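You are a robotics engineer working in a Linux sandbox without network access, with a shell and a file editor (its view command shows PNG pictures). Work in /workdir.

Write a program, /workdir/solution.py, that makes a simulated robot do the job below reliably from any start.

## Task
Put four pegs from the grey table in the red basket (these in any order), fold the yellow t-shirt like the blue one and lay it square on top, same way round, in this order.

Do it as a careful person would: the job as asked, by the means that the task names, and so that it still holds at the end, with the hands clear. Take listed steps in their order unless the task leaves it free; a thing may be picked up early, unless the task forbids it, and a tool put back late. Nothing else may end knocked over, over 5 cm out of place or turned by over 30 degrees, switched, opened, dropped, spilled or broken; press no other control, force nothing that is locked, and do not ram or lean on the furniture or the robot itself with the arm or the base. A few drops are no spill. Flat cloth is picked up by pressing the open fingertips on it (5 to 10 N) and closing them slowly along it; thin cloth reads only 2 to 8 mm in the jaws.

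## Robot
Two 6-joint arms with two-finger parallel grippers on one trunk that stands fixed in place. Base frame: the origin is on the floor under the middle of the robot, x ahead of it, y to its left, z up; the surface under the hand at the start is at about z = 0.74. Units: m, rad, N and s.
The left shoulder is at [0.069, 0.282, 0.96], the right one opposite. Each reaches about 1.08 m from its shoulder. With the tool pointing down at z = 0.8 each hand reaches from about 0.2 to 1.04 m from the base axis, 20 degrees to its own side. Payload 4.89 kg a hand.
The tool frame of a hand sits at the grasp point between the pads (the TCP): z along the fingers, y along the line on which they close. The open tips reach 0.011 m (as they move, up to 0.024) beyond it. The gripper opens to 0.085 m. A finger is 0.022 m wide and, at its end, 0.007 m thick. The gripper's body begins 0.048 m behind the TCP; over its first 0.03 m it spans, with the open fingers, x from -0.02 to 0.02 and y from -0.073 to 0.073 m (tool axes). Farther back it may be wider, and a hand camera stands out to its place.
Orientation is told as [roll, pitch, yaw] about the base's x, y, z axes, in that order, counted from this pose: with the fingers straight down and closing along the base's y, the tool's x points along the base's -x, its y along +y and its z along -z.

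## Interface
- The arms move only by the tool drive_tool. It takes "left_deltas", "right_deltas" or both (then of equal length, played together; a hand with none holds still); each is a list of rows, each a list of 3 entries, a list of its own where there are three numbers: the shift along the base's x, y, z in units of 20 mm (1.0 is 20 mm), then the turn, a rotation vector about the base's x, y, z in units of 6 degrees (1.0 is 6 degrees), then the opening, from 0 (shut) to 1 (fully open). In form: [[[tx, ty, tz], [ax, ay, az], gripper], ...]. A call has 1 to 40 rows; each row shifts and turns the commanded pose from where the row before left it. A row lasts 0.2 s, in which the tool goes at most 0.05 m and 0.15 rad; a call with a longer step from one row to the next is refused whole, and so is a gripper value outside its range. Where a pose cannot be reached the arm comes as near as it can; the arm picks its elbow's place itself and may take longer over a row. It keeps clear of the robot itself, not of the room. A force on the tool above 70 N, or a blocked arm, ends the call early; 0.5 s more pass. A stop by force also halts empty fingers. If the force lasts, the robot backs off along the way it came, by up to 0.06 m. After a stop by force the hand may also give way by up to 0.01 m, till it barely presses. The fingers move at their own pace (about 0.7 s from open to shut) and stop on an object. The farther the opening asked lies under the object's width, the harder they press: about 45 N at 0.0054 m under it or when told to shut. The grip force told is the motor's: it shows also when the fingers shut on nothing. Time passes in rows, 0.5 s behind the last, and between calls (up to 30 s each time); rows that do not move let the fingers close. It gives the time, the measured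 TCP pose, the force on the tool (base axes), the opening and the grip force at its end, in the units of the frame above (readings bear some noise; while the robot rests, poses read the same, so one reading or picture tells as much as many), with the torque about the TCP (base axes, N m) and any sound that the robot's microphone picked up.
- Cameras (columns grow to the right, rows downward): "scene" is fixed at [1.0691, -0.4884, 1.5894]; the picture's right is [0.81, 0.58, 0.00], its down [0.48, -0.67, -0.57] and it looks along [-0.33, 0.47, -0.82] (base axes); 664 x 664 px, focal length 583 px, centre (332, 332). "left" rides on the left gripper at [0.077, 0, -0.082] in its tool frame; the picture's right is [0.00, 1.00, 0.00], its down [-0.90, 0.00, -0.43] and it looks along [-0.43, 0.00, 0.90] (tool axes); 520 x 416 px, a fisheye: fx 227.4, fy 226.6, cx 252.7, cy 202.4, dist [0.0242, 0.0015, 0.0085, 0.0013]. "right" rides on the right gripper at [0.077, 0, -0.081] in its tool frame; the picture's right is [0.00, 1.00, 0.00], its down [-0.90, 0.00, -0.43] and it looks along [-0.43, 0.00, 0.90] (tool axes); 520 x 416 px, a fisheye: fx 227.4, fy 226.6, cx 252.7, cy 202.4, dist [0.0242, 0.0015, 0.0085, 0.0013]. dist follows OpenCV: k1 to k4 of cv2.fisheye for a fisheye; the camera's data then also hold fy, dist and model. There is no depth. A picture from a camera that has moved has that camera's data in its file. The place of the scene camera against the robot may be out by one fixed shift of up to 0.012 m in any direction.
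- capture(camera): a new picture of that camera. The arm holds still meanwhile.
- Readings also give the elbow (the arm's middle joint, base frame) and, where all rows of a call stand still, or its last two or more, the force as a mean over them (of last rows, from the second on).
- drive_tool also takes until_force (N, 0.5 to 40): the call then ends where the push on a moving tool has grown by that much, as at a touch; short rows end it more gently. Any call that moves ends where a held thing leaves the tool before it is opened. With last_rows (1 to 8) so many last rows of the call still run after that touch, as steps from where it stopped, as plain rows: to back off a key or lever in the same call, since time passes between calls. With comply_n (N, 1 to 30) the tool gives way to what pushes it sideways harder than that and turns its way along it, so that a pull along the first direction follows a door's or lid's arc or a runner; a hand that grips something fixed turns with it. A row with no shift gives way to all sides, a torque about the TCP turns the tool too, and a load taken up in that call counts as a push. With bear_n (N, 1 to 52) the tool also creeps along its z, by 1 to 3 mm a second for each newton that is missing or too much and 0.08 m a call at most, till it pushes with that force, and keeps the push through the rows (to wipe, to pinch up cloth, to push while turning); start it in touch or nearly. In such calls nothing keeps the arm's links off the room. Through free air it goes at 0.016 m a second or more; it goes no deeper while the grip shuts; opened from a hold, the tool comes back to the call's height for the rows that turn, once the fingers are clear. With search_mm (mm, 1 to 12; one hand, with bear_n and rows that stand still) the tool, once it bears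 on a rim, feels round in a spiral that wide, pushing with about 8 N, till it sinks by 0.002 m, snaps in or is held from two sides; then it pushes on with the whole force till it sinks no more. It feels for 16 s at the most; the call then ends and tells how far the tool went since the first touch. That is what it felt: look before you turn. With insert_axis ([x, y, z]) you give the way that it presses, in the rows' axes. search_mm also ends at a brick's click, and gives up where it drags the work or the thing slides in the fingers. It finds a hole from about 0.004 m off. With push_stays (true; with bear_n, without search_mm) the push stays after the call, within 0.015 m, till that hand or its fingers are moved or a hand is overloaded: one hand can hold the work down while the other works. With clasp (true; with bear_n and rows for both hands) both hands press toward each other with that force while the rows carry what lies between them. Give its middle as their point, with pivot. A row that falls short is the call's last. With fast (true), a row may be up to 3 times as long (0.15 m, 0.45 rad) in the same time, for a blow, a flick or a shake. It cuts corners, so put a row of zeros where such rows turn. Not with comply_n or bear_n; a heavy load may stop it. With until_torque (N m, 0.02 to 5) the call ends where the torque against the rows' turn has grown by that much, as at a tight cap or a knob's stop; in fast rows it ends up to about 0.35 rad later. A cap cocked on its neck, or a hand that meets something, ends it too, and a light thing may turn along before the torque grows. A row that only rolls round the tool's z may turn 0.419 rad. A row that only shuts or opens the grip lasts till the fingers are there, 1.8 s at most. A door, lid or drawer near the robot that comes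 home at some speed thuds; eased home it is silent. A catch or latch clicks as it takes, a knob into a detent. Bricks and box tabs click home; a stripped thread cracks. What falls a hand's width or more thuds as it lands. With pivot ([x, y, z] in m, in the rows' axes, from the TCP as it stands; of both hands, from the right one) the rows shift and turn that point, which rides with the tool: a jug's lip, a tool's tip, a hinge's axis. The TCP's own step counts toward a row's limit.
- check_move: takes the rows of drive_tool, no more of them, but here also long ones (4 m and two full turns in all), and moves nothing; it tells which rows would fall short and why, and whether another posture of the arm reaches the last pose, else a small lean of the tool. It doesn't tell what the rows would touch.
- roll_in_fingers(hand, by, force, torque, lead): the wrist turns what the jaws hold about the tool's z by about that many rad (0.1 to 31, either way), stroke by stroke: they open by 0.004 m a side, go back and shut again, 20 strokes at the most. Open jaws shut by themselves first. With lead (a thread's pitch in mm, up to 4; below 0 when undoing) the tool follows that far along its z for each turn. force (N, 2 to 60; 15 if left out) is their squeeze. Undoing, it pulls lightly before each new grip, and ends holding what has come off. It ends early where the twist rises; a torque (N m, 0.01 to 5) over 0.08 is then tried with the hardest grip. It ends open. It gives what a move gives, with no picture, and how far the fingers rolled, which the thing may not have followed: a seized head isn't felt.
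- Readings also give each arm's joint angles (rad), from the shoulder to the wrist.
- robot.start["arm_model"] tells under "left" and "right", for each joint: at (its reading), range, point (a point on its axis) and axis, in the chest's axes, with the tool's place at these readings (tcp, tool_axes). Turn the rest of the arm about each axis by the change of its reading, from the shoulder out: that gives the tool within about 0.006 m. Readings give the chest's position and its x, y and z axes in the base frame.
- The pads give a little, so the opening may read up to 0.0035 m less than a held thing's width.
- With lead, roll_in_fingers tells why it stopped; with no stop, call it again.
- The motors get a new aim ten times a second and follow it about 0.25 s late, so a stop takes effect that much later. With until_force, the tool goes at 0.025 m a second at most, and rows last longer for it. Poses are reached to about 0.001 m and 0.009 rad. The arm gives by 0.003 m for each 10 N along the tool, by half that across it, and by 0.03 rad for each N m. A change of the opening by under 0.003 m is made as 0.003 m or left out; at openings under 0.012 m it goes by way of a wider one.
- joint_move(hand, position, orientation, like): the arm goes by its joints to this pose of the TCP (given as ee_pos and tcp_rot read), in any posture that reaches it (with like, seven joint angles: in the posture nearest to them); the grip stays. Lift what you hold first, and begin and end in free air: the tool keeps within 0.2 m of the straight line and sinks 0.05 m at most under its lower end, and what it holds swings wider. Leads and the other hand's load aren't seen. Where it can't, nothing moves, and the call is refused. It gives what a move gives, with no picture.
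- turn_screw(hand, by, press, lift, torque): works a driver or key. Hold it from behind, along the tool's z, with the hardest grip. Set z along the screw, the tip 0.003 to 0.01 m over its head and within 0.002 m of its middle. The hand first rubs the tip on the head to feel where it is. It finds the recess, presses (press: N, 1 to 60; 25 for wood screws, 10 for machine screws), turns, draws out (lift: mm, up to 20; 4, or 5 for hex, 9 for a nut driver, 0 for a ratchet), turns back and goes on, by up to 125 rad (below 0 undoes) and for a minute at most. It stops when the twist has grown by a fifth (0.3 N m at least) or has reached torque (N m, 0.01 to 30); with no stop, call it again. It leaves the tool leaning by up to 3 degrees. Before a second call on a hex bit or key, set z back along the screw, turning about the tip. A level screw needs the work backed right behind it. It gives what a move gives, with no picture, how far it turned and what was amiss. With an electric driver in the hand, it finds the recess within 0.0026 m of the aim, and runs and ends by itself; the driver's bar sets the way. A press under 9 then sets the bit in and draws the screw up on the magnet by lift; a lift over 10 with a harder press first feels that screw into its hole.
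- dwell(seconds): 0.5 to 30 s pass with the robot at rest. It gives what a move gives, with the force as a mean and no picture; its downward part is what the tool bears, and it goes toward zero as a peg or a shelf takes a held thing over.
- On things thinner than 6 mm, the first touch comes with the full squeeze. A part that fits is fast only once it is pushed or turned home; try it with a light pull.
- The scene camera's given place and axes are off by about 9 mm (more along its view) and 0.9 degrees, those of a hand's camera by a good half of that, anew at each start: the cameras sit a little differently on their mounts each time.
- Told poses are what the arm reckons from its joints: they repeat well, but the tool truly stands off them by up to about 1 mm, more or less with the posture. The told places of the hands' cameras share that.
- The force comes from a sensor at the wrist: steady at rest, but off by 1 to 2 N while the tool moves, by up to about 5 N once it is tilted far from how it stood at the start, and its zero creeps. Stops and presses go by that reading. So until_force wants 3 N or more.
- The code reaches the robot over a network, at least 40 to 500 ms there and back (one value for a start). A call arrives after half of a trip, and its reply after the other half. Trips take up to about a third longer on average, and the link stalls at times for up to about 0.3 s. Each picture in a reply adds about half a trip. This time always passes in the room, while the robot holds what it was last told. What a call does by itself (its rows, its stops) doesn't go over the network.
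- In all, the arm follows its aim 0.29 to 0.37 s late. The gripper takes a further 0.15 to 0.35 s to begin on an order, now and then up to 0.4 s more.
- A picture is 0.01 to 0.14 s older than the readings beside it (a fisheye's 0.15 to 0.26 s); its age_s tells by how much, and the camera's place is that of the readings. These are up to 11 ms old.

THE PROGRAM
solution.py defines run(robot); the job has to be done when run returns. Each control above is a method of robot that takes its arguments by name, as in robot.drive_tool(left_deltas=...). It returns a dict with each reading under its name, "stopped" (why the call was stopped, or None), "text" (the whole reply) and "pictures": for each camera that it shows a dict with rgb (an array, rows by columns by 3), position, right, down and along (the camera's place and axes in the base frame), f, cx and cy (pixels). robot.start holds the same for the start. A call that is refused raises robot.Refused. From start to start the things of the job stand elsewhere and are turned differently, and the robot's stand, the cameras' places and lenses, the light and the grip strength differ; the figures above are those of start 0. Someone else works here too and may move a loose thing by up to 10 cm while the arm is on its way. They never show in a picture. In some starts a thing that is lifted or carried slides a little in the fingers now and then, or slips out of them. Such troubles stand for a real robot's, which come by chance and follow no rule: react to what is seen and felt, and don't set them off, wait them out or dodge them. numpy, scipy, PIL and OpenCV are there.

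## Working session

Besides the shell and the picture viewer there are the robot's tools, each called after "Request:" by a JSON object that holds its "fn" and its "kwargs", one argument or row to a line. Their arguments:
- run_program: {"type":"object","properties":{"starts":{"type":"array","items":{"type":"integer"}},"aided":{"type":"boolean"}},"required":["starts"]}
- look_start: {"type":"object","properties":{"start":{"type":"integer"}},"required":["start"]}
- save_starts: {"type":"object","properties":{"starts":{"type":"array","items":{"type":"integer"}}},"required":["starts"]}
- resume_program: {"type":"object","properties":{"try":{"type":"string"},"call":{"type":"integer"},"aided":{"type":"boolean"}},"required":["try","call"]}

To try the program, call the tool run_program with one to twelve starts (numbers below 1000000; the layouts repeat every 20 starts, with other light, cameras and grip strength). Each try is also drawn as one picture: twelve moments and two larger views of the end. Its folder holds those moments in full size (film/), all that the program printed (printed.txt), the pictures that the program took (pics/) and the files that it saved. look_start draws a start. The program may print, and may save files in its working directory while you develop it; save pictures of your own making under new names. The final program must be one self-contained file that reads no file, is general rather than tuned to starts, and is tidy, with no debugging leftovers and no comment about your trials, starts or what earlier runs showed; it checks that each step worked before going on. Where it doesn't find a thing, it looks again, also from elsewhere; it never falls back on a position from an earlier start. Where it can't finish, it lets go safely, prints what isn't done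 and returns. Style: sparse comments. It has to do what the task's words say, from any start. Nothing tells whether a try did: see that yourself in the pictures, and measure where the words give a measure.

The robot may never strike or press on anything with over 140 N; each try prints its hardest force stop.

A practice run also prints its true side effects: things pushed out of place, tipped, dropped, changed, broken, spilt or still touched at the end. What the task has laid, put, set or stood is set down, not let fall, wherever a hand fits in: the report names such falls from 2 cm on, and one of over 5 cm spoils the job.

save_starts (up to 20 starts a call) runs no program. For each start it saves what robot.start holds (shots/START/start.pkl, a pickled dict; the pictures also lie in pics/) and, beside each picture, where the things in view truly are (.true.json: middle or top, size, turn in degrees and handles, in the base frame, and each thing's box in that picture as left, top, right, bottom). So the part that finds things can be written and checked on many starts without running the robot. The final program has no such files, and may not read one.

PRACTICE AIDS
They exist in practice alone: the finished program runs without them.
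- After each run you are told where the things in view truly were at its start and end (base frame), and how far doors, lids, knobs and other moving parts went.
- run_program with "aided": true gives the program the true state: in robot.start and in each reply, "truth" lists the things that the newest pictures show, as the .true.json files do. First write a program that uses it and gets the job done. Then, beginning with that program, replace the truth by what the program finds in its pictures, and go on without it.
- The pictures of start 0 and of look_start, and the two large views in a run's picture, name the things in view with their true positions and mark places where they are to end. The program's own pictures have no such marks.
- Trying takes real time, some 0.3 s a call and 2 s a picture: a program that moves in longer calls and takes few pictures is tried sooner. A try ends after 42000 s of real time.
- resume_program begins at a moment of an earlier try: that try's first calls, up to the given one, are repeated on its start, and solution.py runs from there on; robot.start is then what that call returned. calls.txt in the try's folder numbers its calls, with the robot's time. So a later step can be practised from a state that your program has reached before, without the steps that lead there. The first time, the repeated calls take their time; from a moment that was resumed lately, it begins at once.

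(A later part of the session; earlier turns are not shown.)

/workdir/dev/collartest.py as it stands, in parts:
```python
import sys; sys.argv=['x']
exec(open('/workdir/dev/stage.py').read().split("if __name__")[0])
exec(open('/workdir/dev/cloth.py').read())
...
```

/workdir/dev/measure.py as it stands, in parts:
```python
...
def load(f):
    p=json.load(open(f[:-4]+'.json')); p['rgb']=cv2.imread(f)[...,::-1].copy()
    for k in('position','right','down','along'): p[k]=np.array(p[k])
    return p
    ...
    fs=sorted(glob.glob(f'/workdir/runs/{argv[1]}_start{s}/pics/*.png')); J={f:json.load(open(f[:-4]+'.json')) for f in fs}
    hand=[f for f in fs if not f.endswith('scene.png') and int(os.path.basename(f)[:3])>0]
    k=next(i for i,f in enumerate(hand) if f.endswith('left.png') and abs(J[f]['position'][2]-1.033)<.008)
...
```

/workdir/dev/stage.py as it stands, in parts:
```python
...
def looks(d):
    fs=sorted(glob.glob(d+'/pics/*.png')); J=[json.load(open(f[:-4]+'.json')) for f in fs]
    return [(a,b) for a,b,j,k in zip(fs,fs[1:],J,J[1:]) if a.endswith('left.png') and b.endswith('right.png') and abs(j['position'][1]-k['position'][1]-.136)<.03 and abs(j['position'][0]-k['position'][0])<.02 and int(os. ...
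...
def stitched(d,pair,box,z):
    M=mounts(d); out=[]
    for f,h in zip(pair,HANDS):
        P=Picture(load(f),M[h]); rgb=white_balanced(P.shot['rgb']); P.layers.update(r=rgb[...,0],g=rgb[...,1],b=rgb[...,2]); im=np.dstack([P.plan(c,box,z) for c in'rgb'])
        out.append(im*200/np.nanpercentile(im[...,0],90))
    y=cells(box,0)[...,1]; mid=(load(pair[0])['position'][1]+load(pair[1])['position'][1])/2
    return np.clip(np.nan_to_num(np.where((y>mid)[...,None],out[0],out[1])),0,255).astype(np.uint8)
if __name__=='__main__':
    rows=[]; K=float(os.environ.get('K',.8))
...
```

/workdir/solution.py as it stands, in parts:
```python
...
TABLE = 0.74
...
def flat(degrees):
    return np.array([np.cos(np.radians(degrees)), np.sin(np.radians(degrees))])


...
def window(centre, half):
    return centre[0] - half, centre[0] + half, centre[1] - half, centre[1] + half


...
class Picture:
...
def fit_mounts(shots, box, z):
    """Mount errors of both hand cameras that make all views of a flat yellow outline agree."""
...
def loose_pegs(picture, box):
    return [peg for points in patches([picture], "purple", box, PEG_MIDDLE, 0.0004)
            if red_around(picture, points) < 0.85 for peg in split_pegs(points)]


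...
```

View /workdir/pics/a.png

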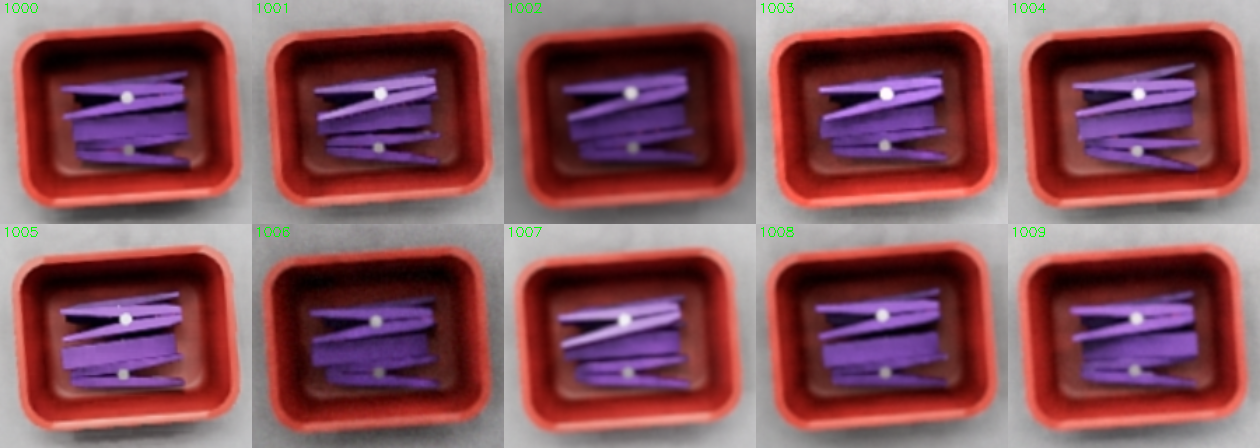

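```bash
cd /workdir && cat > dev/retries.py <<'EOF'
# retries.py runprefix starts : counts of looks that reveal repeated steps
import sys,glob,os,json,numpy as np
for s in sys.argv[2].split(','):
    fs=sorted(glob.glob(f'/workdir/runs/{sys.argv[1]}_start{s}/pics/*.png')); J=[json.load(open(f[:-4]+'.json')) for f in fs]; P=[np.array(j['position']) for j in J]
    shirt=sum(a.endswith('left.png') and b.endswith('right.png') and abs(p[1]-q[1]-.136)<.03 and abs(p[0]-q[0])<.02 and abs(p[2]-1.073)<.01 for a,b,p,q in zip(fs,fs[1:],P,P[1:]))
    over=sum(p[2]<.95 and np.hypot(p[0]-.725,p[1]-.27)<.2 for p in P)
    close=sum(.93<p[2]<1.0 and np.hypot(p[0]-.725,p[1]-.27)>=.0 and not(p[2]<.95 and np.hypot(p[0]-.725,p[1]-.27)<.2) for p in P)
    final=sum(f.endswith('right.png') and abs(p[2]-1.112)<.008 and p[1]<-.3 and p[0]>.65 and abs(j['right'][1])>.99 and i>len(fs)-5 for i,(f,p,j) in enumerate(zip(fs,P,J)))
    print(s,'looks with a peg over the basket',over,'| close looks at pegs',close,'| looks at the shirt',shirt,'| looks on the pile',final)
EOF
python3 dev/retries.py 014 1000,1001,1002,1003,1004,1005,1006,1007,1008,1009
```

```text
1000 looks with a peg over the basket 4 | close looks at pegs 4 | looks at the shirt 5 | looks on the pile 1
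1001 looks with a peg over the basket 4 | close looks at pegs 7 | looks at the shirt 5 | looks on the pile 1
1002 looks with a peg over the basket 4 | close looks at pegs 6 | looks at the shirt 5 | looks on the pile 1
1003 looks with a peg over the basket 4 | close looks at pegs 4 | looks at the shirt 5 | looks on the pile 1
1004 looks with a peg over the basket 4 | close looks at pegs 4 | looks at the shirt 5 | looks on the pile 1
1005 looks with a peg over the basket 4 | close looks at pegs 7 | looks at the shirt 5 | looks on the pile 1
1006 looks with a peg over the basket 4 | close looks at pegs 5 | looks at the shirt 5 | looks on the pile 1
1007 looks with a peg over the basket 4 | close looks at pegs 6 | looks at the shirt 5 | looks on the pile 1
1008 looks with a peg over the basket 4 | close looks at pegs 6 | looks at the shirt 5 | looks on the pile 1
1009 looks with a peg over the basket 4 | close looks at pegs 4 | looks at the shirt 5 | looks on the pile 1
```

Request:
{"fn": "run_program", "kwargs": {
  "starts": [5010,17011,48012,99013,123414,256015,400016,617017,808018,999019],
  "aided": false
}}

```text
start 5010: the program ran to its end; ended at 388 s after 210 calls; force stops 0; side effects: none; picture: runs/015_start5010/film.png
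truly, at the start (base frame, m): peg middle [0.916, 0.208, 0.748], turned -30.0 degrees; basket top [0.725, 0.27, 0.744], turned -86.0 degrees; peg middle [0.966, -0.417, 0.748], turned 16.0 degrees; peg middle [0.877, 0.324, 0.748], turned 24.0 degrees; peg middle [0.942, -0.36, 0.748], turned 4.0 degrees; yellow t-shirt middle [0.814, -0.05, 0.742], its own corners (two of the hem, then the upper outer ends) [[0.631, -0.185, 0.742], [0.632, 0.084, 0.745], [0.901, 0.159, 0.743], [0.901, -0.259, 0.743]], the middle of its top edge [0.974, -0.05, 0.742], 100% lying open; folded blue t-shirt middle [0.718, -0.367, 0.77], turned -89.0 degrees; folded green t-shirt middle [0.727, -0.375, 0.75], turned -91.0 degrees; red basket middle [0.725, 0.27, 0.765], turned -86.0 degrees
truly, at the end (base frame, m): peg middle [0.747, 0.271, 0.752], turned -84.0 degrees; basket top [0.725, 0.27, 0.744], turned -86.0 degrees; peg middle [0.703, 0.271, 0.752], turned -85.0 degrees; peg middle [0.733, 0.267, 0.759], turned 97.0 degrees; peg middle [0.72, 0.268, 0.768], turned 96.0 degrees; yellow t-shirt middle [0.713, -0.369, 0.792], its own corners (two of the hem, then the upper outer ends) [[0.796, -0.35, 0.79], [0.792, -0.398, 0.79], [0.736, -0.338, 0.803], [0.739, -0.389, 0.788]], the middle of its top edge [0.794, -0.378, 0.791], 28% lying open; folded blue t-shirt middle [0.717, -0.367, 0.77], turned -88.0 degrees; folded green t-shirt middle [0.726, -0.375, 0.75], turned -91.0 degrees; peg jaw middle [0.708, 0.27, 0.768], turned to -0.0 degrees (shut 0.0, open 17.0); peg jaw middle [0.715, 0.268, 0.752], turned to -0.0 degrees (shut 0.0, open 17.0); red basket middle [0.725, 0.27, 0.765], turned -86.0 degrees; peg jaw middle [0.733, 0.269, 0.747], turned to -0.0 degrees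 (shut 0.0, open 17.0); peg jaw middle [0.759, 0.269, 0.752], turned to -0.0 degrees (shut 0.0, open 17.0)
truly, parts that move: peg jaw turns from 0 (shut) to 17 (open) degrees: -0 at the start, -0 to -0 on the way, -0 at the end; peg jaw turns from 0 (shut) to 17 (open) degrees: -0 at the start, -0 to -0 on the way, -0 at the end; peg jaw turns from 0 (shut) to 17 (open) degrees: -0 at the start, -0 to -0 on the way, -0 at the end; peg jaw turns from 0 (shut) to 17 (open) degrees: -0 at the start, -0 to -0 on the way, -0 at the end; peg jaw turns from 0 (shut) to 17 (open) degrees: -0 at the start, -0 to -0 on the way, -0 at the end; peg jaw turns from 0 (shut) to 17 (open) degrees: 4.5 at the start, 4.5 to 4.5 on the way, 4.5 at the end; peg jaw turns from 0 (shut) to 17 (open) degrees: 4.5 at the start, 4.5 to 4.5 on the way, 4.5 at the end; peg jaw turns from 0 (shut) to 17 (open) degrees: 4.5 at the start, 4.5 to 4.5 on the way, 4.5 at the end

start 17011: the program ran to its end; ended at 371 s after 209 calls; force stops 0; side effects: none; picture: runs/015_start17011/film.png
truly, at the start (base frame, m): peg middle [0.976, 0.305, 0.748], turned 18.0 degrees; basket top [0.725, 0.27, 0.744], turned -86.0 degrees; peg middle [0.952, -0.415, 0.748], turned -34.0 degrees; peg middle [0.91, 0.201, 0.748], turned -6.0 degrees; peg middle [0.914, -0.333, 0.748], turned 17.0 degrees; yellow t-shirt middle [0.814, -0.05, 0.742], its own corners (two of the hem, then the upper outer ends) [[0.631, -0.185, 0.742], [0.632, 0.084, 0.745], [0.901, 0.159, 0.743], [0.901, -0.259, 0.743]], the middle of its top edge [0.974, -0.05, 0.742], 100% lying open; folded blue t-shirt middle [0.714, -0.361, 0.77], turned -88.0 degrees; folded green t-shirt middle [0.723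, -0.369, 0.75], turned -91.0 degrees; red basket middle [0.725, 0.27, 0.765], turned -86.0 degrees; peg jaw middle [0.914, -0.321, 0.748], turned to -0.0 degrees (shut 0.0, open 17.0); peg jaw middle [0.961, -0.408, 0.748], turned to -0.0 degrees (shut 0.0, open 17.0); peg jaw middle [0.915, 0.212, 0.748], turned to -0.0 degrees (shut 0.0, open 17.0)
truly, at the end (base frame, m): peg middle [0.748, 0.274, 0.752], turned -86.0 degrees; basket top [0.725, 0.27, 0.744], turned -86.0 degrees; peg middle [0.699, 0.27, 0.752], turned -82.0 degrees; peg middle [0.737, 0.269, 0.759], turned 97.0 degrees; peg middle [0.724, 0.267, 0.761], turned 87.0 degrees; yellow t-shirt middle [0.711, -0.36, 0.793], its own corners (two of the hem, then the upper outer ends) [[0.792, -0.331, 0.791], [0.804, -0.408, 0.791], [0.722, -0.328, 0.802], [0.733, -0.382, 0.789]], the middle of its top edge [0.788, -0.363, 0.792], 29% lying open; folded blue t-shirt middle [0.712, -0.36, 0.77], turned -87.0 degrees; folded green t-shirt middle [0.722, -0.367, 0.75], turned -90.0 degrees; peg jaw middle [0.715, 0.271, 0.769], turned to -0.0 degrees (shut 0.0, open 17.0); peg jaw middle [0.711, 0.268, 0.752], turned to -0.0 degrees (shut 0.0, open 17.0); red basket middle [0.725, 0.27, 0.765], turned -86.0 degrees; peg jaw middle [0.76, 0.271, 0.752], turned to -0.0 degrees (shut 0.0, open 17.0)
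truly, parts that move: peg jaw turns from 0 (shut) to 17 (open) degrees: -0 at the start, -0 to -0 on the way, -0 at the end; peg jaw turns from 0 (shut) to 17 (open) degrees: -0 at the start, -0 to 4.3 on the way, 4.3 at the end; peg jaw turns from 0 (shut) to 17 (open) degrees: -0 at the start, -0 to 4.2 on the way, 4.2 at the end; peg jaw turns from 0 (shut) to 17 (open) degrees: -0 at the start, -0 to -0 on the way, -0 at the end; peg jaw turns from 0 (shut) to 17 (open) degrees: 4.3 at the start, 4.3 to 4.3 on the way, 4.3 at the end; peg jaw turns from 0 (shut) to 17 (open) degrees: 4.3 at the start, 4.3 to 4.3 on the way, 4.3 at the end; peg jaw turns from 0 (shut) to 17 (open) degrees: 4.2 at the start, 4.2 to 4.2 on the way, 4.2 at the end; peg jaw turns from 0 (shut) to 17 (open) degrees: 4.2 at the start, 4.2 to 4.2 on the way, 4.2 at the end

start 48012: the program ran to its end; ended at 417 s after 202 calls; force stops 0; side effects: none; picture: runs/015_start48012/film.png
truly, at the start (base frame, m): peg middle [0.849, 0.26, 0.748], turned 4.0 degrees; basket top [0.725, 0.27, 0.744], turned -86.0 degrees; peg middle [0.957, 0.236, 0.748], turned 11.0 degrees; peg middle [0.959, -0.34, 0.748], turned -17.0 degrees; peg middle [0.922, -0.426, 0.748], turned 4.0 degrees; yellow t-shirt middle [0.814, -0.05, 0.742], its own corners (two of the hem, then the upper outer ends) [[0.631, -0.185, 0.742], [0.632, 0.084, 0.745], [0.901, 0.159, 0.743], [0.901, -0.259, 0.743]], the middle of its top edge [0.974, -0.05, 0.742], 100% lying open; folded blue t-shirt middle [0.718, -0.367, 0.77], turned -89.0 degrees; folded green t-shirt middle [0.727, -0.375, 0.75], turned -91.0 degrees; red basket middle [0.725, 0.27, 0.765], turned -86.0 degrees; peg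 jaw middle [0.924, -0.414, 0.748], turned to -0.0 degrees (shut 0.0, open 17.0); peg jaw middle [0.851, 0.272, 0.748], turned to -0.0 degrees (shut 0.0, open 17.0); peg jaw middle [0.966, -0.33, 0.748], turned to -0.0 degrees (shut 0.0, open 17.0)
truly, at the end (base frame, m): peg middle [0.744, 0.272, 0.752], turned -89.0 degrees; basket top [0.725, 0.27, 0.744], turned -86.0 degrees; peg middle [0.704, 0.27, 0.752], turned -85.0 degrees; peg middle [0.731, 0.271, 0.759], turned 96.0 degrees; peg middle [0.719, 0.268, 0.771], turned 96.0 degrees; yellow t-shirt middle [0.712, -0.365, 0.792], its own corners (two of the hem, then the upper outer ends) [[0.785, -0.334, 0.789], [0.791, -0.384, 0.79], [0.73, -0.326, 0.799], [0.742, -0.4, 0.791]], the middle of its top edge [0.796, -0.367, 0.789], 28% lying open; folded blue t-shirt middle [0.718, -0.367, 0.77], turned -88.0 degrees; folded green t-shirt middle [0.727, -0.375, 0.75], turned -91.0 degrees; peg jaw middle [0.708, 0.27, 0.769], turned to -0.0 degrees (shut 0.0, open 17.0); red basket middle [0.725, 0.27, 0.765], turned -86.0 degrees; peg jaw middle [0.716, 0.268, 0.752], turned to -0.0 degrees (shut 0.0, open 17.0); peg jaw middle [0.731, 0.274, 0.747], turned to -0.0 degrees (shut 0.0, open 17.0); peg jaw middle [0.756, 0.269, 0.752], turned to -0.0 degrees (shut 0.0, open 17.0)
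truly, parts that move: peg jaw turns from 0 (shut) to 17 (open) degrees: -0 at the start, -0 to -0 on the way, -0 at the end; peg jaw turns from 0 (shut) to 17 (open) degrees: -0 at the start, -0 to -0 on the way, -0 at the end; peg jaw turns from 0 (shut) to 17 (open) degrees: -0 at the start, -0 to -0 on the way, -0 at the end; peg jaw turns from 0 (shut) to 17 (open) degrees: -0 at the start, -0 to -0 on the way, -0 at the end; peg jaw turns from 0 (shut) to 17 (open) degrees: 5.1 at the start, 5.1 to 5.1 on the way, 5.1 at the end; peg jaw turns from 0 (shut) to 17 (open) degrees: 5.1 at the start, 5.1 to 5.1 on the way, 5.1 at the end; peg jaw turns from 0 (shut) to 17 (open) degrees: 5.1 at the start, 5.1 to 5.1 on the way, 5.1 at the end; peg jaw turns from 0 (shut) to 17 (open) degrees: 5.1 at the start, 5.1 to 5.1 on the way, 5.1 at the end

start 99013: the program ran to its end; ended at 375 s after 211 calls; force stops 0; side effects: none; picture: runs/015_start99013/film.png
truly, at the start (base frame, m): peg middle [0.919, 0.285, 0.748], turned 2.0 degrees; basket top [0.725, 0.27, 0.744], turned -86.0 degrees; peg middle [0.937, -0.377, 0.748], turned -4.0 degrees; peg middle [0.954, -0.299, 0.748], turned 10.0 degrees; peg middle [0.773, 0.154, 0.748], turned -26.0 degrees; yellow t-shirt middle [0.814, -0.05, 0.742], its own corners (two of the hem, then the upper outer ends) [[0.631, -0.185, 0.742], [0.632, 0.084, 0.745], [0.901, 0.159, 0.743], [0.901, -0.259, 0.743]], the middle of its top edge [0.974, -0.05, 0.742], 100% lying open; red basket middle [0.725, 0.27, 0.765], turned -86.0 degrees; folded blue t-shirt middle [0.712, -0.379, 0.77], turned -88.0 degrees; folded green t-shirt middle [0.721, -0.386, 0.75], turned -91.0 degrees; peg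 jaw middle [0.781, 0.163, 0.748], turned to -0.0 degrees (shut 0.0, open 17.0)
truly, at the end (base frame, m): peg middle [0.747, 0.271, 0.752], turned -85.0 degrees; basket top [0.724, 0.271, 0.744], turned -86.0 degrees; peg middle [0.702, 0.271, 0.752], turned -84.0 degrees; peg middle [0.736, 0.264, 0.759], turned 98.0 degrees; peg middle [0.719, 0.266, 0.768], turned 95.0 degrees; yellow t-shirt middle [0.707, -0.376, 0.793], its own corners (two of the hem, then the upper outer ends) [[0.792, -0.345, 0.791], [0.787, -0.399, 0.791], [0.73, -0.341, 0.799], [0.729, -0.402, 0.793]], the middle of its top edge [0.786, -0.376, 0.789], 26% lying open; folded blue t-shirt middle [0.708, -0.377, 0.77], turned -86.0 degrees; folded green t-shirt middle [0.718, -0.383, 0.75], turned -89.0 degrees; peg jaw middle [0.707, 0.268, 0.768], turned to -0.0 degrees (shut 0.0, open 17.0); peg jaw middle [0.714, 0.269, 0.752], turned to -0.0 degrees (shut 0.0, open 17.0); red basket middle [0.724, 0.271, 0.765], turned -86.0 degrees; peg jaw middle [0.736, 0.267, 0.747], turned to -0.0 degrees (shut 0.0, open 17.0); peg jaw middle [0.759, 0.269, 0.752], turned to -0.0 degrees (shut 0.0, open 17.0)
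truly, parts that move: peg jaw turns from 0 (shut) to 17 (open) degrees: -0 at the start, -0 to -0 on the way, -0 at the end; peg jaw turns from 0 (shut) to 17 (open) degrees: -0 at the start, -0 to 5.2 on the way, 5.2 at the end; peg jaw turns from 0 (shut) to 17 (open) degrees: -0 at the start, -0 to 4.9 on the way, 4.9 at the end; peg jaw turns from 0 (shut) to 17 (open) degrees: -0 at the start, -0 to -0 on the way, -0 at the end; peg jaw turns from 0 (shut) to 17 (open) degrees: -0 at the start, -0 to -0 on the way, -0 at the end; peg jaw turns from 0 (shut) to 17 (open) degrees: 5.4 at the start, 5.4 to 5.4 on the way, 5.4 at the end; peg jaw turns from 0 (shut) to 17 (open) degrees: 5.4 at the start, 5.4 to 5.4 on the way, 5.4 at the end; peg jaw turns from 0 (shut) to 17 (open) degrees: 5.3 at the start, 5.3 to 5.3 on the way, 5.3 at the end

start 123414: the program ran to its end; ended at 443 s after 204 calls; force stops 0; side effects: none; picture: runs/015_start123414/film.png
truly, at the start (base frame, m): peg middle [0.899, -0.287, 0.748], turned -6.0 degrees; basket top [0.725, 0.27, 0.744], turned -86.0 degrees; peg middle [0.916, -0.424, 0.748], turned -29.0 degrees; peg middle [0.891, 0.293, 0.748], turned 46.0 degrees; peg middle [0.773, 0.103, 0.748], turned 0.0 degrees; yellow t-shirt middle [0.814, -0.05, 0.742], its own corners (two of the hem, then the upper outer ends) [[0.631, -0.185, 0.742], [0.632, 0.084, 0.745], [0.901, 0.159, 0.743], [0.901, -0.259, 0.743]], the middle of its top edge [0.974, -0.05, 0.742], 100% lying open; red basket middle [0.725, 0.27, 0.765], turned -86.0 degrees; peg jaw middle [0.885, 0.303, 0.748], turned to -0.0 degrees (shut 0.0, open 17.0); peg jaw middle [0.777, 0.115, 0.748], turned to -0.0 degrees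 (shut 0.0, open 17.0)
truly, at the end (base frame, m): peg middle [0.743, 0.273, 0.752], turned -83.0 degrees; basket top [0.725, 0.27, 0.744], turned -86.0 degrees; peg middle [0.711, 0.267, 0.752], turned 96.0 degrees; peg middle [0.729, 0.267, 0.759], turned 101.0 degrees; peg middle [0.705, 0.273, 0.768], turned -90.0 degrees; yellow t-shirt middle [0.707, -0.356, 0.793], its own corners (two of the hem, then the upper outer ends) [[0.784, -0.34, 0.79], [0.784, -0.374, 0.79], [0.721, -0.313, 0.8], [0.722, -0.387, 0.789]], the middle of its top edge [0.79, -0.361, 0.794], 27% lying open; folded blue t-shirt middle [0.712, -0.356, 0.77], turned -88.0 degrees; folded green t-shirt middle [0.721, -0.364, 0.75], turned -90.0 degrees; peg jaw middle [0.717, 0.27, 0.77], turned to -0.0 degrees (shut 0.0, open 17.0); peg jaw middle [0.699, 0.269, 0.752], turned to -0.0 degrees (shut 0.0, open 17.0); red basket middle [0.725, 0.27, 0.765], turned -86.0 degrees; peg jaw middle [0.728, 0.27, 0.747], turned to -0.0 degrees (shut 0.0, open 17.0); peg jaw middle [0.755, 0.271, 0.752], turned to -0.0 degrees (shut 0.0, open 17.0)
truly, parts that move: peg jaw turns from 0 (shut) to 17 (open) degrees: -0 at the start, -0 to -0 on the way, -0 at the end; peg jaw turns from 0 (shut) to 17 (open) degrees: -0 at the start, -0 to -0 on the way, -0 at the end; peg jaw turns from 0 (shut) to 17 (open) degrees: -0 at the start, -0 to -0 on the way, -0 at the end; peg jaw turns from 0 (shut) to 17 (open) degrees: -0 at the start, -0 to -0 on the way, -0 at the end; peg jaw turns from 0 (shut) to 17 (open) degrees: 4.4 at the start, 4.4 to 4.4 on the way, 4.4 at the end; peg jaw turns from 0 (shut) to 17 (open) degrees: 4.4 at the start, 4.4 to 4.4 on the way, 4.4 at the end; peg jaw turns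 from 0 (shut) to 17 (open) degrees: 4.4 at the start, 4.4 to 4.4 on the way, 4.4 at the end; peg jaw turns from 0 (shut) to 17 (open) degrees: 4.4 at the start, 4.4 to 4.4 on the way, 4.4 at the end

start 256015: the program ran to its end; ended at 341 s after 197 calls; force stops 0; side effects: none; picture: runs/015_start256015/film.png
truly, at the start (base frame, m): peg middle [0.9, -0.393, 0.748], turned 15.0 degrees; basket top [0.725, 0.27, 0.744], turned -86.0 degrees; peg middle [0.934, 0.27, 0.748], turned 17.0 degrees; peg middle [0.9, -0.332, 0.748], turned 32.0 degrees; peg middle [0.892, 0.214, 0.748], turned -4.0 degrees; yellow t-shirt middle [0.814, -0.05, 0.742], its own corners (two of the hem, then the upper outer ends) [[0.631, -0.185, 0.742], [0.632, 0.084, 0.745], [0.901, 0.159, 0.743], [0.901, -0.259, 0.743]], the middle of its top edge [0.974, -0.05, 0.742], 100% lying open; red basket middle [0.725, 0.27, 0.765], turned -86.0 degrees; peg jaw middle [0.896, 0.225, 0.748], turned to -0.0 degrees (shut 0.0, open 17.0)
truly, at the end (base frame, m): peg middle [0.745, 0.273, 0.752], turned -94.0 degrees; basket top [0.725, 0.27, 0.744], turned -86.0 degrees; peg middle [0.703, 0.271, 0.752], turned -85.0 degrees; peg middle [0.73, 0.266, 0.759], turned 94.0 degrees; peg middle [0.72, 0.268, 0.771], turned 98.0 degrees; yellow t-shirt middle [0.712, -0.368, 0.793], its own corners (two of the hem, then the upper outer ends) [[0.798, -0.354, 0.795], [0.794, -0.397, 0.79], [0.712, -0.335, 0.793], [0.709, -0.413, 0.789]], the middle of its top edge [0.793, -0.368, 0.796], 25% lying open; folded blue t-shirt middle [0.716, -0.365, 0.77], turned -89.0 degrees; folded green t-shirt middle [0.725, -0.373, 0.75], turned -91.0 degrees; peg jaw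 middle [0.708, 0.269, 0.769], turned to -0.0 degrees (shut 0.0, open 17.0); red basket middle [0.725, 0.27, 0.765], turned -86.0 degrees; peg jaw middle [0.715, 0.268, 0.752], turned to -0.0 degrees (shut 0.0, open 17.0); peg jaw middle [0.73, 0.269, 0.747], turned to -0.0 degrees (shut 0.0, open 17.0); peg jaw middle [0.756, 0.269, 0.752], turned to -0.0 degrees (shut 0.0, open 17.0)
truly, parts that move: peg jaw turns from 0 (shut) to 17 (open) degrees: -0 at the start, -0 to -0 on the way, -0 at the end; peg jaw turns from 0 (shut) to 17 (open) degrees: -0 at the start, -0 to -0 on the way, -0 at the end; peg jaw turns from 0 (shut) to 17 (open) degrees: -0 at the start, -0 to -0 on the way, -0 at the end; peg jaw turns from 0 (shut) to 17 (open) degrees: -0 at the start, -0 to -0 on the way, -0 at the end; peg jaw turns from 0 (shut) to 17 (open) degrees: -0 at the start, -0 to -0 on the way, -0 at the end; peg jaw turns from 0 (shut) to 17 (open) degrees: 5 at the start, 5 to 5 on the way, 5 at the end; peg jaw turns from 0 (shut) to 17 (open) degrees: 5 at the start, 5 to 5 on the way, 5 at the end; peg jaw turns from 0 (shut) to 17 (open) degrees: 4.8 at the start, 4.8 to 4.8 on the way, 4.8 at the end

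start 400016: the program ran to its end; ended at 405 s after 205 calls; force stops 0; side effects: none; picture: runs/015_start400016/film.png
truly, at the start (base frame, m): peg middle [0.891, -0.431, 0.748], turned 7.0 degrees; basket top [0.725, 0.27, 0.744], turned -86.0 degrees; peg middle [0.845, 0.283, 0.748], turned 7.0 degrees; peg middle [0.873, 0.229, 0.748], turned -15.0 degrees; peg middle [0.922, -0.329, 0.748], turned 48.0 degrees; yellow t-shirt middle [0.814, -0.05, 0.742], its own corners (two of the hem, then the upper outer ends) [[0.631, -0.185, 0.742], [0.632, 0.084, 0.745], [0.901, 0.159, 0.743], [0.901, -0.259, 0.743]], the middle of its top edge [0.974, -0.05, 0.742], 100% lying open; red basket middle [0.725, 0.27, 0.765], turned -86.0 degrees; peg jaw middle [0.847, 0.295, 0.748], turned to -0.0 degrees (shut 0.0, open 17.0); peg jaw middle [0.879, 0.239, 0.748], turned to -0.0 degrees (shut 0.0, open 17.0)
truly, at the end (base frame, m): peg middle [0.745, 0.274, 0.752], turned -90.0 degrees; basket top [0.725, 0.27, 0.744], turned -86.0 degrees; peg middle [0.702, 0.27, 0.752], turned -86.0 degrees; peg middle [0.728, 0.267, 0.759], turned 94.0 degrees; peg middle [0.72, 0.266, 0.771], turned 99.0 degrees; yellow t-shirt middle [0.715, -0.368, 0.793], its own corners (two of the hem, then the upper outer ends) [[0.794, -0.315, 0.79], [0.806, -0.389, 0.793], [0.734, -0.341, 0.792], [0.724, -0.38, 0.785]], the middle of its top edge [0.793, -0.376, 0.789], 30% lying open; folded blue t-shirt middle [0.717, -0.367, 0.77], turned -88.0 degrees; folded green t-shirt middle [0.726, -0.375, 0.75], turned -91.0 degrees; peg jaw middle [0.708, 0.267, 0.769], turned to -0.0 degrees (shut 0.0, open 17.0); peg jaw middle [0.714, 0.268, 0.752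], turned to -0.0 degrees (shut 0.0, open 17.0); red basket middle [0.725, 0.27, 0.765], turned -86.0 degrees; peg jaw middle [0.728, 0.27, 0.747], turned to -0.0 degrees (shut 0.0, open 17.0); peg jaw middle [0.756, 0.271, 0.752], turned to -0.0 degrees (shut 0.0, open 17.0)
truly, parts that move: peg jaw turns from 0 (shut) to 17 (open) degrees: -0 at the start, -0 to -0 on the way, -0 at the end; peg jaw turns from 0 (shut) to 17 (open) degrees: -0 at the start, -0 to -0 on the way, -0 at the end; peg jaw turns from 0 (shut) to 17 (open) degrees: -0 at the start, -0 to -0 on the way, -0 at the end; peg jaw turns from 0 (shut) to 17 (open) degrees: -0 at the start, -0 to 5.4 on the way, 5.4 at the end; peg jaw turns from 0 (shut) to 17 (open) degrees: 5 at the start, 5 to 5 on the way, 5 at the end; peg jaw turns from 0 (shut) to 17 (open) degrees: 5.1 at the start, 5.1 to 5.1 on the way, 5.1 at the end; peg jaw turns from 0 (shut) to 17 (open) degrees: 4.6 at the start, 4.6 to 4.6 on the way, 4.6 at the end; peg jaw turns from 0 (shut) to 17 (open) degrees: 4.6 at the start, 4.6 to 4.6 on the way, 4.6 at the end

start 617017: the program ran to its end; ended at 472 s after 239 calls; force stops 0; side effects: none; picture: runs/015_start617017/film.png
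truly, at the start (base frame, m): peg middle [0.923, -0.439, 0.748], turned 28.0 degrees; basket top [0.725, 0.27, 0.744], turned -86.0 degrees; peg middle [0.848, 0.225, 0.748], turned 10.0 degrees; peg middle [0.894, 0.304, 0.748], turned -2.0 degrees; peg middle [0.952, -0.327, 0.748], turned 15.0 degrees; yellow t-shirt middle [0.814, -0.05, 0.742], its own corners (two of the hem, then the upper outer ends) [[0.631, -0.185, 0.742], [0.632, 0.084, 0.745], [0.901, 0.159, 0.743], [0.901, -0.259, 0.743]], the middle of its top edge [0.974, -0.05, 0.742], 100% lying open; red basket middle [0.725, 0.27, 0.765], turned -86.0 degrees; peg jaw middle [0.849, 0.237, 0.748], turned to -0.0 degrees (shut 0.0, open 17.0)
truly, at the end (base frame, m): peg middle [0.744, 0.274, 0.752], turned -90.0 degrees; basket top [0.725, 0.27, 0.744], turned -86.0 degrees; peg middle [0.7, 0.272, 0.752], turned -86.0 degrees; peg middle [0.728, 0.271, 0.759], turned 89.0 degrees; peg middle [0.718, 0.269, 0.771], turned 104.0 degrees; yellow t-shirt middle [0.716, -0.366, 0.793], its own corners (two of the hem, then the upper outer ends) [[0.808, -0.329, 0.791], [0.797, -0.388, 0.793], [0.734, -0.334, 0.797], [0.721, -0.362, 0.785]], the middle of its top edge [0.79, -0.368, 0.79], 28% lying open; folded blue t-shirt middle [0.717, -0.367, 0.77], turned -88.0 degrees; folded green t-shirt middle [0.726, -0.374, 0.75], turned -91.0 degrees; peg jaw middle [0.706, 0.269, 0.768], turned to -0.0 degrees (shut 0.0, open 17.0); red basket middle [0.725, 0.27, 0.765], turned -86.0 degrees; peg jaw middle [0.728, 0.274, 0.747], turned to -0.0 degrees (shut 0.0, open 17.0); peg jaw middle [0.756, 0.271, 0.752], turned to -0.0 degrees (shut 0.0, open 17.0)
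truly, parts that move: peg jaw turns from 0 (shut) to 17 (open) degrees: -0 at the start, -0 to -0 on the way, -0 at the end; peg jaw turns from 0 (shut) to 17 (open) degrees: -0 at the start, -0 to -0 on the way, -0 at the end; peg jaw turns from 0 (shut) to 17 (open) degrees: -0 at the start, -0 to 4.7 on the way, 4.7 at the end; peg jaw turns from 0 (shut) to 17 (open) degrees: -0 at the start, -0 to -0 on the way, -0 at the end; peg jaw turns from 0 (shut) to 17 (open) degrees: -0 at the start, -0 to -0 on the way, -0 at the end; peg jaw turns from 0 (shut) to 17 (open) degrees: 5.4 at the start, 5.4 to 5.4 on the way, 5.4 at the end; peg jaw turns from 0 (shut) to 17 (open) degrees: 5.4 at the start, 5.4 to 5.4 on the way, 5.4 at the end; peg jaw turns from 0 (shut) to 17 (open) degrees: 5.4 at the start, 5.4 to 5.4 on the way, 5.4 at the end

start 808018: the program ran to its end; ended at 372 s after 213 calls; force stops 0; side effects: none; picture: runs/015_start808018/film.png
truly, at the start (base frame, m): peg middle [0.876, 0.19, 0.748], turned -6.0 degrees; basket top [0.725, 0.27, 0.744], turned -86.0 degrees; peg middle [0.878, 0.229, 0.748], turned -8.0 degrees; peg middle [0.889, -0.424, 0.748], turned -38.0 degrees; peg middle [0.953, -0.339, 0.748], turned 49.0 degrees; yellow t-shirt middle [0.814, -0.05, 0.742], its own corners (two of the hem, then the upper outer ends) [[0.631, -0.185, 0.742], [0.632, 0.084, 0.745], [0.901, 0.159, 0.743], [0.901, -0.259, 0.743]], the middle of its top edge [0.974, -0.05, 0.742], 100% lying open; folded blue t-shirt middle [0.718, -0.367, 0.77], turned -89.0 degrees; red basket middle [0.725, 0.27, 0.765], turned -86.0 degrees; folded green t-shirt middle [0.727, -0.375, 0.75], turned -91.0 degrees; peg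 jaw middle [0.883, 0.24, 0.748], turned to -0.0 degrees (shut 0.0, open 17.0); peg jaw middle [0.88, 0.201, 0.748], turned to -0.0 degrees (shut 0.0, open 17.0); peg jaw middle [0.899, -0.417, 0.748], turned to -0.0 degrees (shut 0.0, open 17.0); peg jaw middle [0.946, -0.329, 0.748], turned to -0.0 degrees (shut 0.0, open 17.0)
truly, at the end (base frame, m): peg middle [0.744, 0.274, 0.752], turned -88.0 degrees; basket top [0.725, 0.27, 0.744], turned -86.0 degrees; peg middle [0.7, 0.271, 0.752], turned -89.0 degrees; peg middle [0.728, 0.266, 0.759], turned 93.0 degrees; peg middle [0.718, 0.266, 0.771], turned 101.0 degrees; yellow t-shirt middle [0.714, -0.367, 0.792], its own corners (two of the hem, then the upper outer ends) [[0.8, -0.335, 0.79], [0.801, -0.398, 0.791], [0.734, -0.333, 0.796], [0.732, -0.376, 0.785]], the middle of its top edge [0.791, -0.372, 0.786], 28% lying open; folded blue t-shirt middle [0.716, -0.367, 0.77], turned -88.0 degrees; folded green t-shirt middle [0.725, -0.375, 0.75], turned -91.0 degrees; peg jaw middle [0.706, 0.267, 0.768], turned to -0.0 degrees (shut 0.0, open 17.0); red basket middle [0.725, 0.27, 0.765], turned -86.0 degrees; peg jaw middle [0.756, 0.271, 0.752], turned to -0.0 degrees (shut 0.0, open 17.0)
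truly, parts that move: peg jaw turns from 0 (shut) to 17 (open) degrees: -0 at the start, -0 to -0 on the way, -0 at the end; peg jaw turns from 0 (shut) to 17 (open) degrees: -0 at the start, -0 to -0 on the way, -0 at the end; peg jaw turns from 0 (shut) to 17 (open) degrees: -0 at the start, -0 to -0 on the way, -0 at the end; peg jaw turns from 0 (shut) to 17 (open) degrees: -0 at the start, -0 to -0 on the way, -0 at the end; peg jaw turns from 0 (shut) to 17 (open) degrees: -0 at the start, -0 to -0 on the way, -0 at the end; peg jaw turns from 0 (shut) to 17 (open) degrees: -0 at the start, -0 to -0 on the way, -0 at the end; peg jaw turns from 0 (shut) to 17 (open) degrees: 4.3 at the start, 4.3 to 4.3 on the way, 4.3 at the end; peg jaw turns from 0 (shut) to 17 (open) degrees: 4.3 at the start, 4.3 to 4.3 on the way, 4.3 at the end

start 999019: the program ran to its end; ended at 372 s after 213 calls; force stops 0; side effects: none; picture: runs/015_start999019/film.png
truly, at the start (base frame, m): peg middle [0.95, -0.357, 0.748], turned 5.0 degrees; basket top [0.725, 0.27, 0.744], turned -86.0 degrees; peg middle [0.885, 0.328, 0.748], turned -6.0 degrees; peg middle [0.751, 0.139, 0.748], turned -42.0 degrees; peg middle [0.949, -0.302, 0.748], turned 17.0 degrees; yellow t-shirt middle [0.814, -0.05, 0.742], its own corners (two of the hem, then the upper outer ends) [[0.631, -0.185, 0.742], [0.632, 0.084, 0.745], [0.901, 0.159, 0.743], [0.901, -0.259, 0.743]], the middle of its top edge [0.974, -0.05, 0.742], 100% lying open; folded blue t-shirt middle [0.715, -0.379, 0.77], turned -90.0 degrees; folded green t-shirt middle [0.724, -0.388, 0.75], turned -92.0 degrees; red basket middle [0.725, 0.27, 0.765], turned -86.0 degrees; peg jaw middle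 [0.761, 0.145, 0.748], turned to -0.0 degrees (shut 0.0, open 17.0); peg jaw middle [0.952, -0.345, 0.748], turned to -0.0 degrees (shut 0.0, open 17.0); peg jaw middle [0.949, -0.29, 0.748], turned to -0.0 degrees (shut 0.0, open 17.0); peg jaw middle [0.889, 0.339, 0.748], turned to -0.0 degrees (shut 0.0, open 17.0)
truly, at the end (base frame, m): peg middle [0.747, 0.273, 0.752], turned -90.0 degrees; basket top [0.725, 0.27, 0.744], turned -86.0 degrees; peg middle [0.705, 0.27, 0.752], turned -85.0 degrees; peg middle [0.733, 0.27, 0.759], turned 98.0 degrees; peg middle [0.72, 0.269, 0.771], turned 97.0 degrees; yellow t-shirt middle [0.711, -0.379, 0.792], its own corners (two of the hem, then the upper outer ends) [[0.792, -0.353, 0.79], [0.795, -0.403, 0.791], [0.728, -0.345, 0.804], [0.741, -0.394, 0.792]], the middle of its top edge [0.79, -0.384, 0.79], 28% lying open; folded blue t-shirt middle [0.714, -0.377, 0.77], turned -88.0 degrees; folded green t-shirt middle [0.723, -0.385, 0.75], turned -91.0 degrees; peg jaw middle [0.708, 0.27, 0.77], turned to -0.0 degrees (shut 0.0, open 17.0); red basket middle [0.725, 0.27, 0.765], turned -86.0 degrees; peg jaw middle [0.716, 0.268, 0.752], turned to -0.0 degrees (shut 0.0, open 17.0); peg jaw middle [0.758, 0.269, 0.752], turned to -0.0 degrees (shut 0.0, open 17.0)
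truly, parts that move: peg jaw turns from 0 (shut) to 17 (open) degrees: -0 at the start, -0 to -0 on the way, -0 at the end; peg jaw turns from 0 (shut) to 17 (open) degrees: -0 at the start, -0 to -0 on the way, -0 at the end; peg jaw turns from 0 (shut) to 17 (open) degrees: -0 at the start, -0 to -0 on the way, -0 at the end; peg jaw turns from 0 (shut) to 17 (open) degrees: -0 at the start, -0 to -0 on the way, -0 at the end; peg jaw turns from 0 (shut) to 17 (open) degrees: -0 at the start, -0 to -0 on the way, -0 at the end; peg jaw turns from 0 (shut) to 17 (open) degrees: 4.6 at the start, 4.6 to 4.6 on the way, 4.6 at the end; peg jaw turns from 0 (shut) to 17 (open) degrees: 4.6 at the start, 4.6 to 4.6 on the way, 4.6 at the end; peg jaw turns from 0 (shut) to 17 (open) degrees: 4.6 at the start, 4.6 to 4.6 on the way, 4.6 at the end
```

```bash
cd /workdir; S=5010,17011,48012,99013,123414,256015,400016,617017,808018,999019; cat runs/015_start*/printed.txt | wc -c; python3 dev/retries.py 015 $S; python3 dev/measure.py 015 $S; cp pics/a.png pics/b.png; PER=5 H=300 python3 dev/res.py 015 $S
```

```text
0
5010 looks with a peg over the basket 4 | close looks at pegs 6 | looks at the shirt 5 | looks on the pile 1
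17011 looks with a peg over the basket 4 | close looks at pegs 5 | looks at the shirt 5 | looks on the pile 1
48012 looks with a peg over the basket 4 | close looks at pegs 3 | looks at the shirt 5 | looks on the pile 1
99013 looks with a peg over the basket 4 | close looks at pegs 5 | looks at the shirt 5 | looks on the pile 1
123414 looks with a peg over the basket 4 | close looks at pegs 4 | looks at the shirt 5 | looks on the pile 1
256015 looks with a peg over the basket 4 | close looks at pegs 4 | looks at the shirt 5 | looks on the pile 1
400016 looks with a peg over the basket 4 | close looks at pegs 3 | looks at the shirt 5 | looks on the pile 1
617017 looks with a peg over the basket 4 | close looks at pegs 4 | looks at the shirt 5 | looks on the pile 1
808018 looks with a peg over the basket 4 | close looks at pegs 6 | looks at the shirt 5 | looks on the pile 1
999019 looks with a peg over the basket 4 | close looks at pegs 6 | looks at the shirt 5 | looks on the pile 1
5010 blue [163. 152.] yellow [159. 162.] beyond(fold,right,collar,left) [-2. 12.  4.  6.] turn -3.1 middle off [ 2. -2.]
17011 blue [163. 152.] yellow [166. 157.] beyond(fold,right,collar,left) [-3.  9. 10.  3.] turn -1.8 middle off [ 7. -0.]
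48012 blue [162. 152.] yellow [159. 159.] beyond(fold,right,collar,left) [-1.  3.  5.  6.] turn 1.4 middle off [3. 2.]
99013 blue [162. 151.] yellow [158. 155.] beyond(fold,right,collar,left) [-1.  5.  1.  6.] turn -1.5 middle off [1. 2.]
123414 blue [162. 152.] yellow [160. 157.] beyond(fold,right,collar,left) [-1.  2.  2.  7.] turn -0.2 middle off [1. 3.]
256015 blue [162. 152.] yellow [159. 144.] beyond(fold,right,collar,left) [-1.  4.  5. -4.] turn -4.7 middle off [ 2. -3.]
400016 blue [163. 152.] yellow [165. 172.] beyond(fold,right,collar,left) [-4. 15. 10. 12.] turn -0.4 middle off [ 6. -2.]
617017 blue [163. 152.] yellow [166. 162.] beyond(fold,right,collar,left) [-5.  8. 10.  8.] turn -0.7 middle off [8. 1.]
808018 blue [163. 152.] yellow [161. 158.] beyond(fold,right,collar,left) [-4.  5.  4.  5.] turn -0.3 middle off [ 4. -0.]
999019 blue [163. 153.] yellow [162. 157.] beyond(fold,right,collar,left) [-3.  4.  3.  4.] turn -0.4 middle off [2. 0.]
```

View /workdir/pics/a.png

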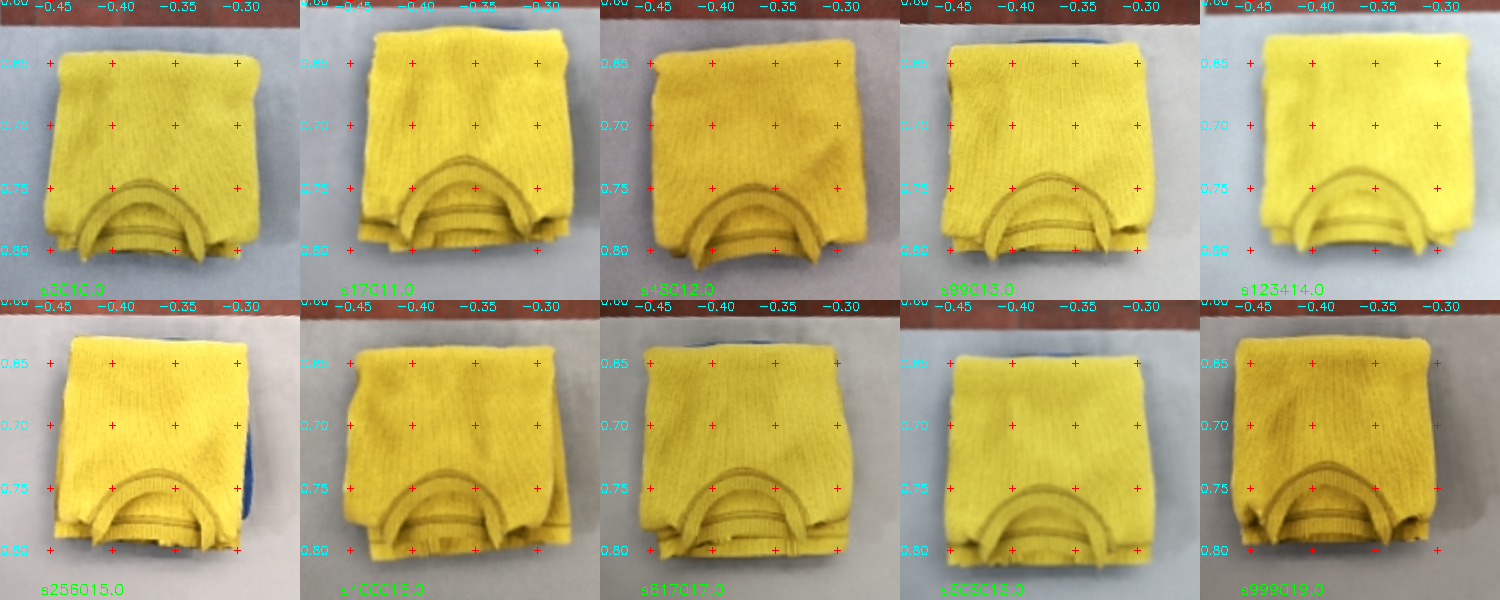

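View /workdir/pics/b.png

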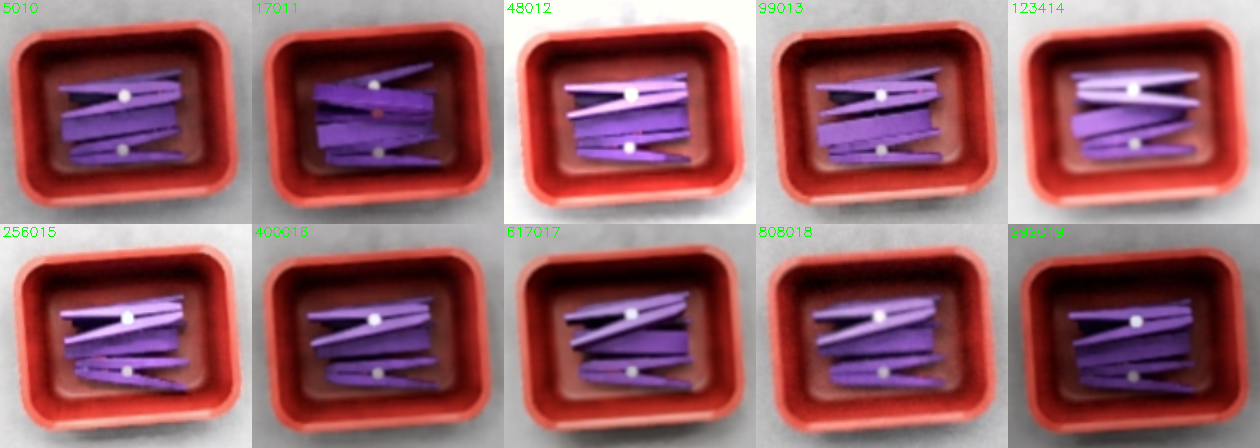

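```bash
cd /workdir && cat > /tmp/chk.py <<'EOF'
import sys,glob,os,json
exec(open('/workdir/solution.py').read())
def load(f):
    p=json.load(open(f[:-4]+'.json')); p['rgb']=cv2.imread(f)[...,::-1].copy()
    for k in('position','right','down','along'): p[k]=np.array(p[k])
    return p
for d in sorted(glob.glob('/workdir/runs/01[45]_start*')):
    s=int(d.split('start')[-1]); fs=sorted(glob.glob(d+'/pics/*.png'))
    th=[t for c in('scene','left','right') for t in json.load(open(f'/workdir/shots/{100+s%20}/pics/000_{c}.true.json'))['things']]
    T=np.array([np.array(t['centre'][:2])+.006*flat(t['yaw']+90) for t in th if t['name']=='peg'])
    off=[]
    for f in fs:
        j=json.load(open(f[:-4]+'.json'))
        if f.endswith('scene.png') or j['position'][2]>1.0 or int(os.path.basename(f)[:3])>130: continue
        for q in loose_pegs(Picture(load(f),np.zeros(6)),window(j['position'],.2)):
            if q.size[0]>.07: off.append(np.linalg.norm(T-q.origin,axis=1).min())
    sc=[f for f in fs if f.endswith('scene.png')]
    print(s,'scene pictures',len(sc),'brightness',int(cv2.imread(sc[-1]).mean()),'| close peg sightings',len(off),'farthest from a start place mm',round(max(off)*1000))
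EOF
python3 /tmp/chk.py
cat > /tmp/st.py <<'EOF'
import sys
sys.argv=['x']
src=open('/workdir/dev/stage.py').read().split("if __name__")[0]; exec(src)
def mounts(d):
    fs=sorted(glob.glob(d+'/pics/*.png')); hand=[f for f in fs if not f.endswith('scene.png') and int(os.path.basename(f)[:3])>0]
    k=next(i for i,f in enumerate(hand) if f.endswith('left.png') and abs(json.load(open(f[:-4]+'.json'))['position'][2]-1.033)<.008)
    return fit_mounts([('left' if f.endswith('left.png') else 'right',load(f)) for f in hand[k:k+6]],window((.8,-.05),.3),TABLE+.003)[0]
rows=[]
for d in ('015_start400016','014_start1000','015_start256015','015_start999019'):
    d='/workdir/runs/'+d; L=looks(d); M=mounts(d); mm=mounts; mounts=lambda _:M
    a=stitched(d,L[2],(.61,1.0,-.16,.06),.745); b=stitched(d,L[3],(.61,.805,-.16,.06),.755); c=stitched(d,L[4],(.63,.825,-.16,.06),.755); mounts=mm
    im=np.hstack([a[:388,:220],np.vstack([b[:194,:220],c[:194,:220]])]).copy(); cv2.putText(im,d.split('start')[-1],(2,12),0,.45,(255,0,0)); rows.append(im)
cv2.imwrite('/workdir/pics/a.png',np.hstack(rows)[...,::-1])
EOF
python3 /tmp/st.py
```

```text
1000 scene pictures 10 brightness 116 | close peg sightings 8 farthest from a start place mm 5
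1001 scene pictures 10 brightness 147 | close peg sightings 12 farthest from a start place mm 7
1002 scene pictures 10 brightness 125 | close peg sightings 10 farthest from a start place mm 11
1003 scene pictures 10 brightness 136 | close peg sightings 6 farthest from a start place mm 7
1004 scene pictures 10 brightness 120 | close peg sightings 8 farthest from a start place mm 8
1005 scene pictures 10 brightness 123 | close peg sightings 8 farthest from a start place mm 5
1006 scene pictures 10 brightness 112 | close peg sightings 9 farthest from a start place mm 14
1007 scene pictures 10 brightness 149 | close peg sightings 9 farthest from a start place mm 10
1008 scene pictures 10 brightness 122 | close peg sightings 8 farthest from a start place mm 8
1009 scene pictures 11 brightness 18 | close peg sightings 7 farthest from a start place mm 69
123414 scene pictures 10 brightness 145 | close peg sightings 4 farthest from a start place mm 5
17011 scene pictures 10 brightness 128 | close peg sightings 11 farthest from a start place mm 7
256015 scene pictures 10 brightness 171 | close peg sightings 8 farthest from a start place mm 5
400016 scene pictures 10 brightness 106 | close peg sightings 7 farthest from a start place mm 8
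48012 scene pictures 10 brightness 131 | close peg sightings 5 farthest from a start place mm 9
5010 scene pictures 10 brightness 125 | close peg sightings 12 farthest from a start place mm 8
617017 scene pictures 10 brightness 59 | close peg sightings 6 farthest from a start place mm 10
808018 scene pictures 10 brightness 147 | close peg sightings 9 farthest from a start place mm 13
99013 scene pictures 10 brightness 113 | close peg sightings 10 farthest from a start place mm 15
999019 scene pictures 10 brightness 122 | close peg sightings 10 farthest from a start place mm 7
```

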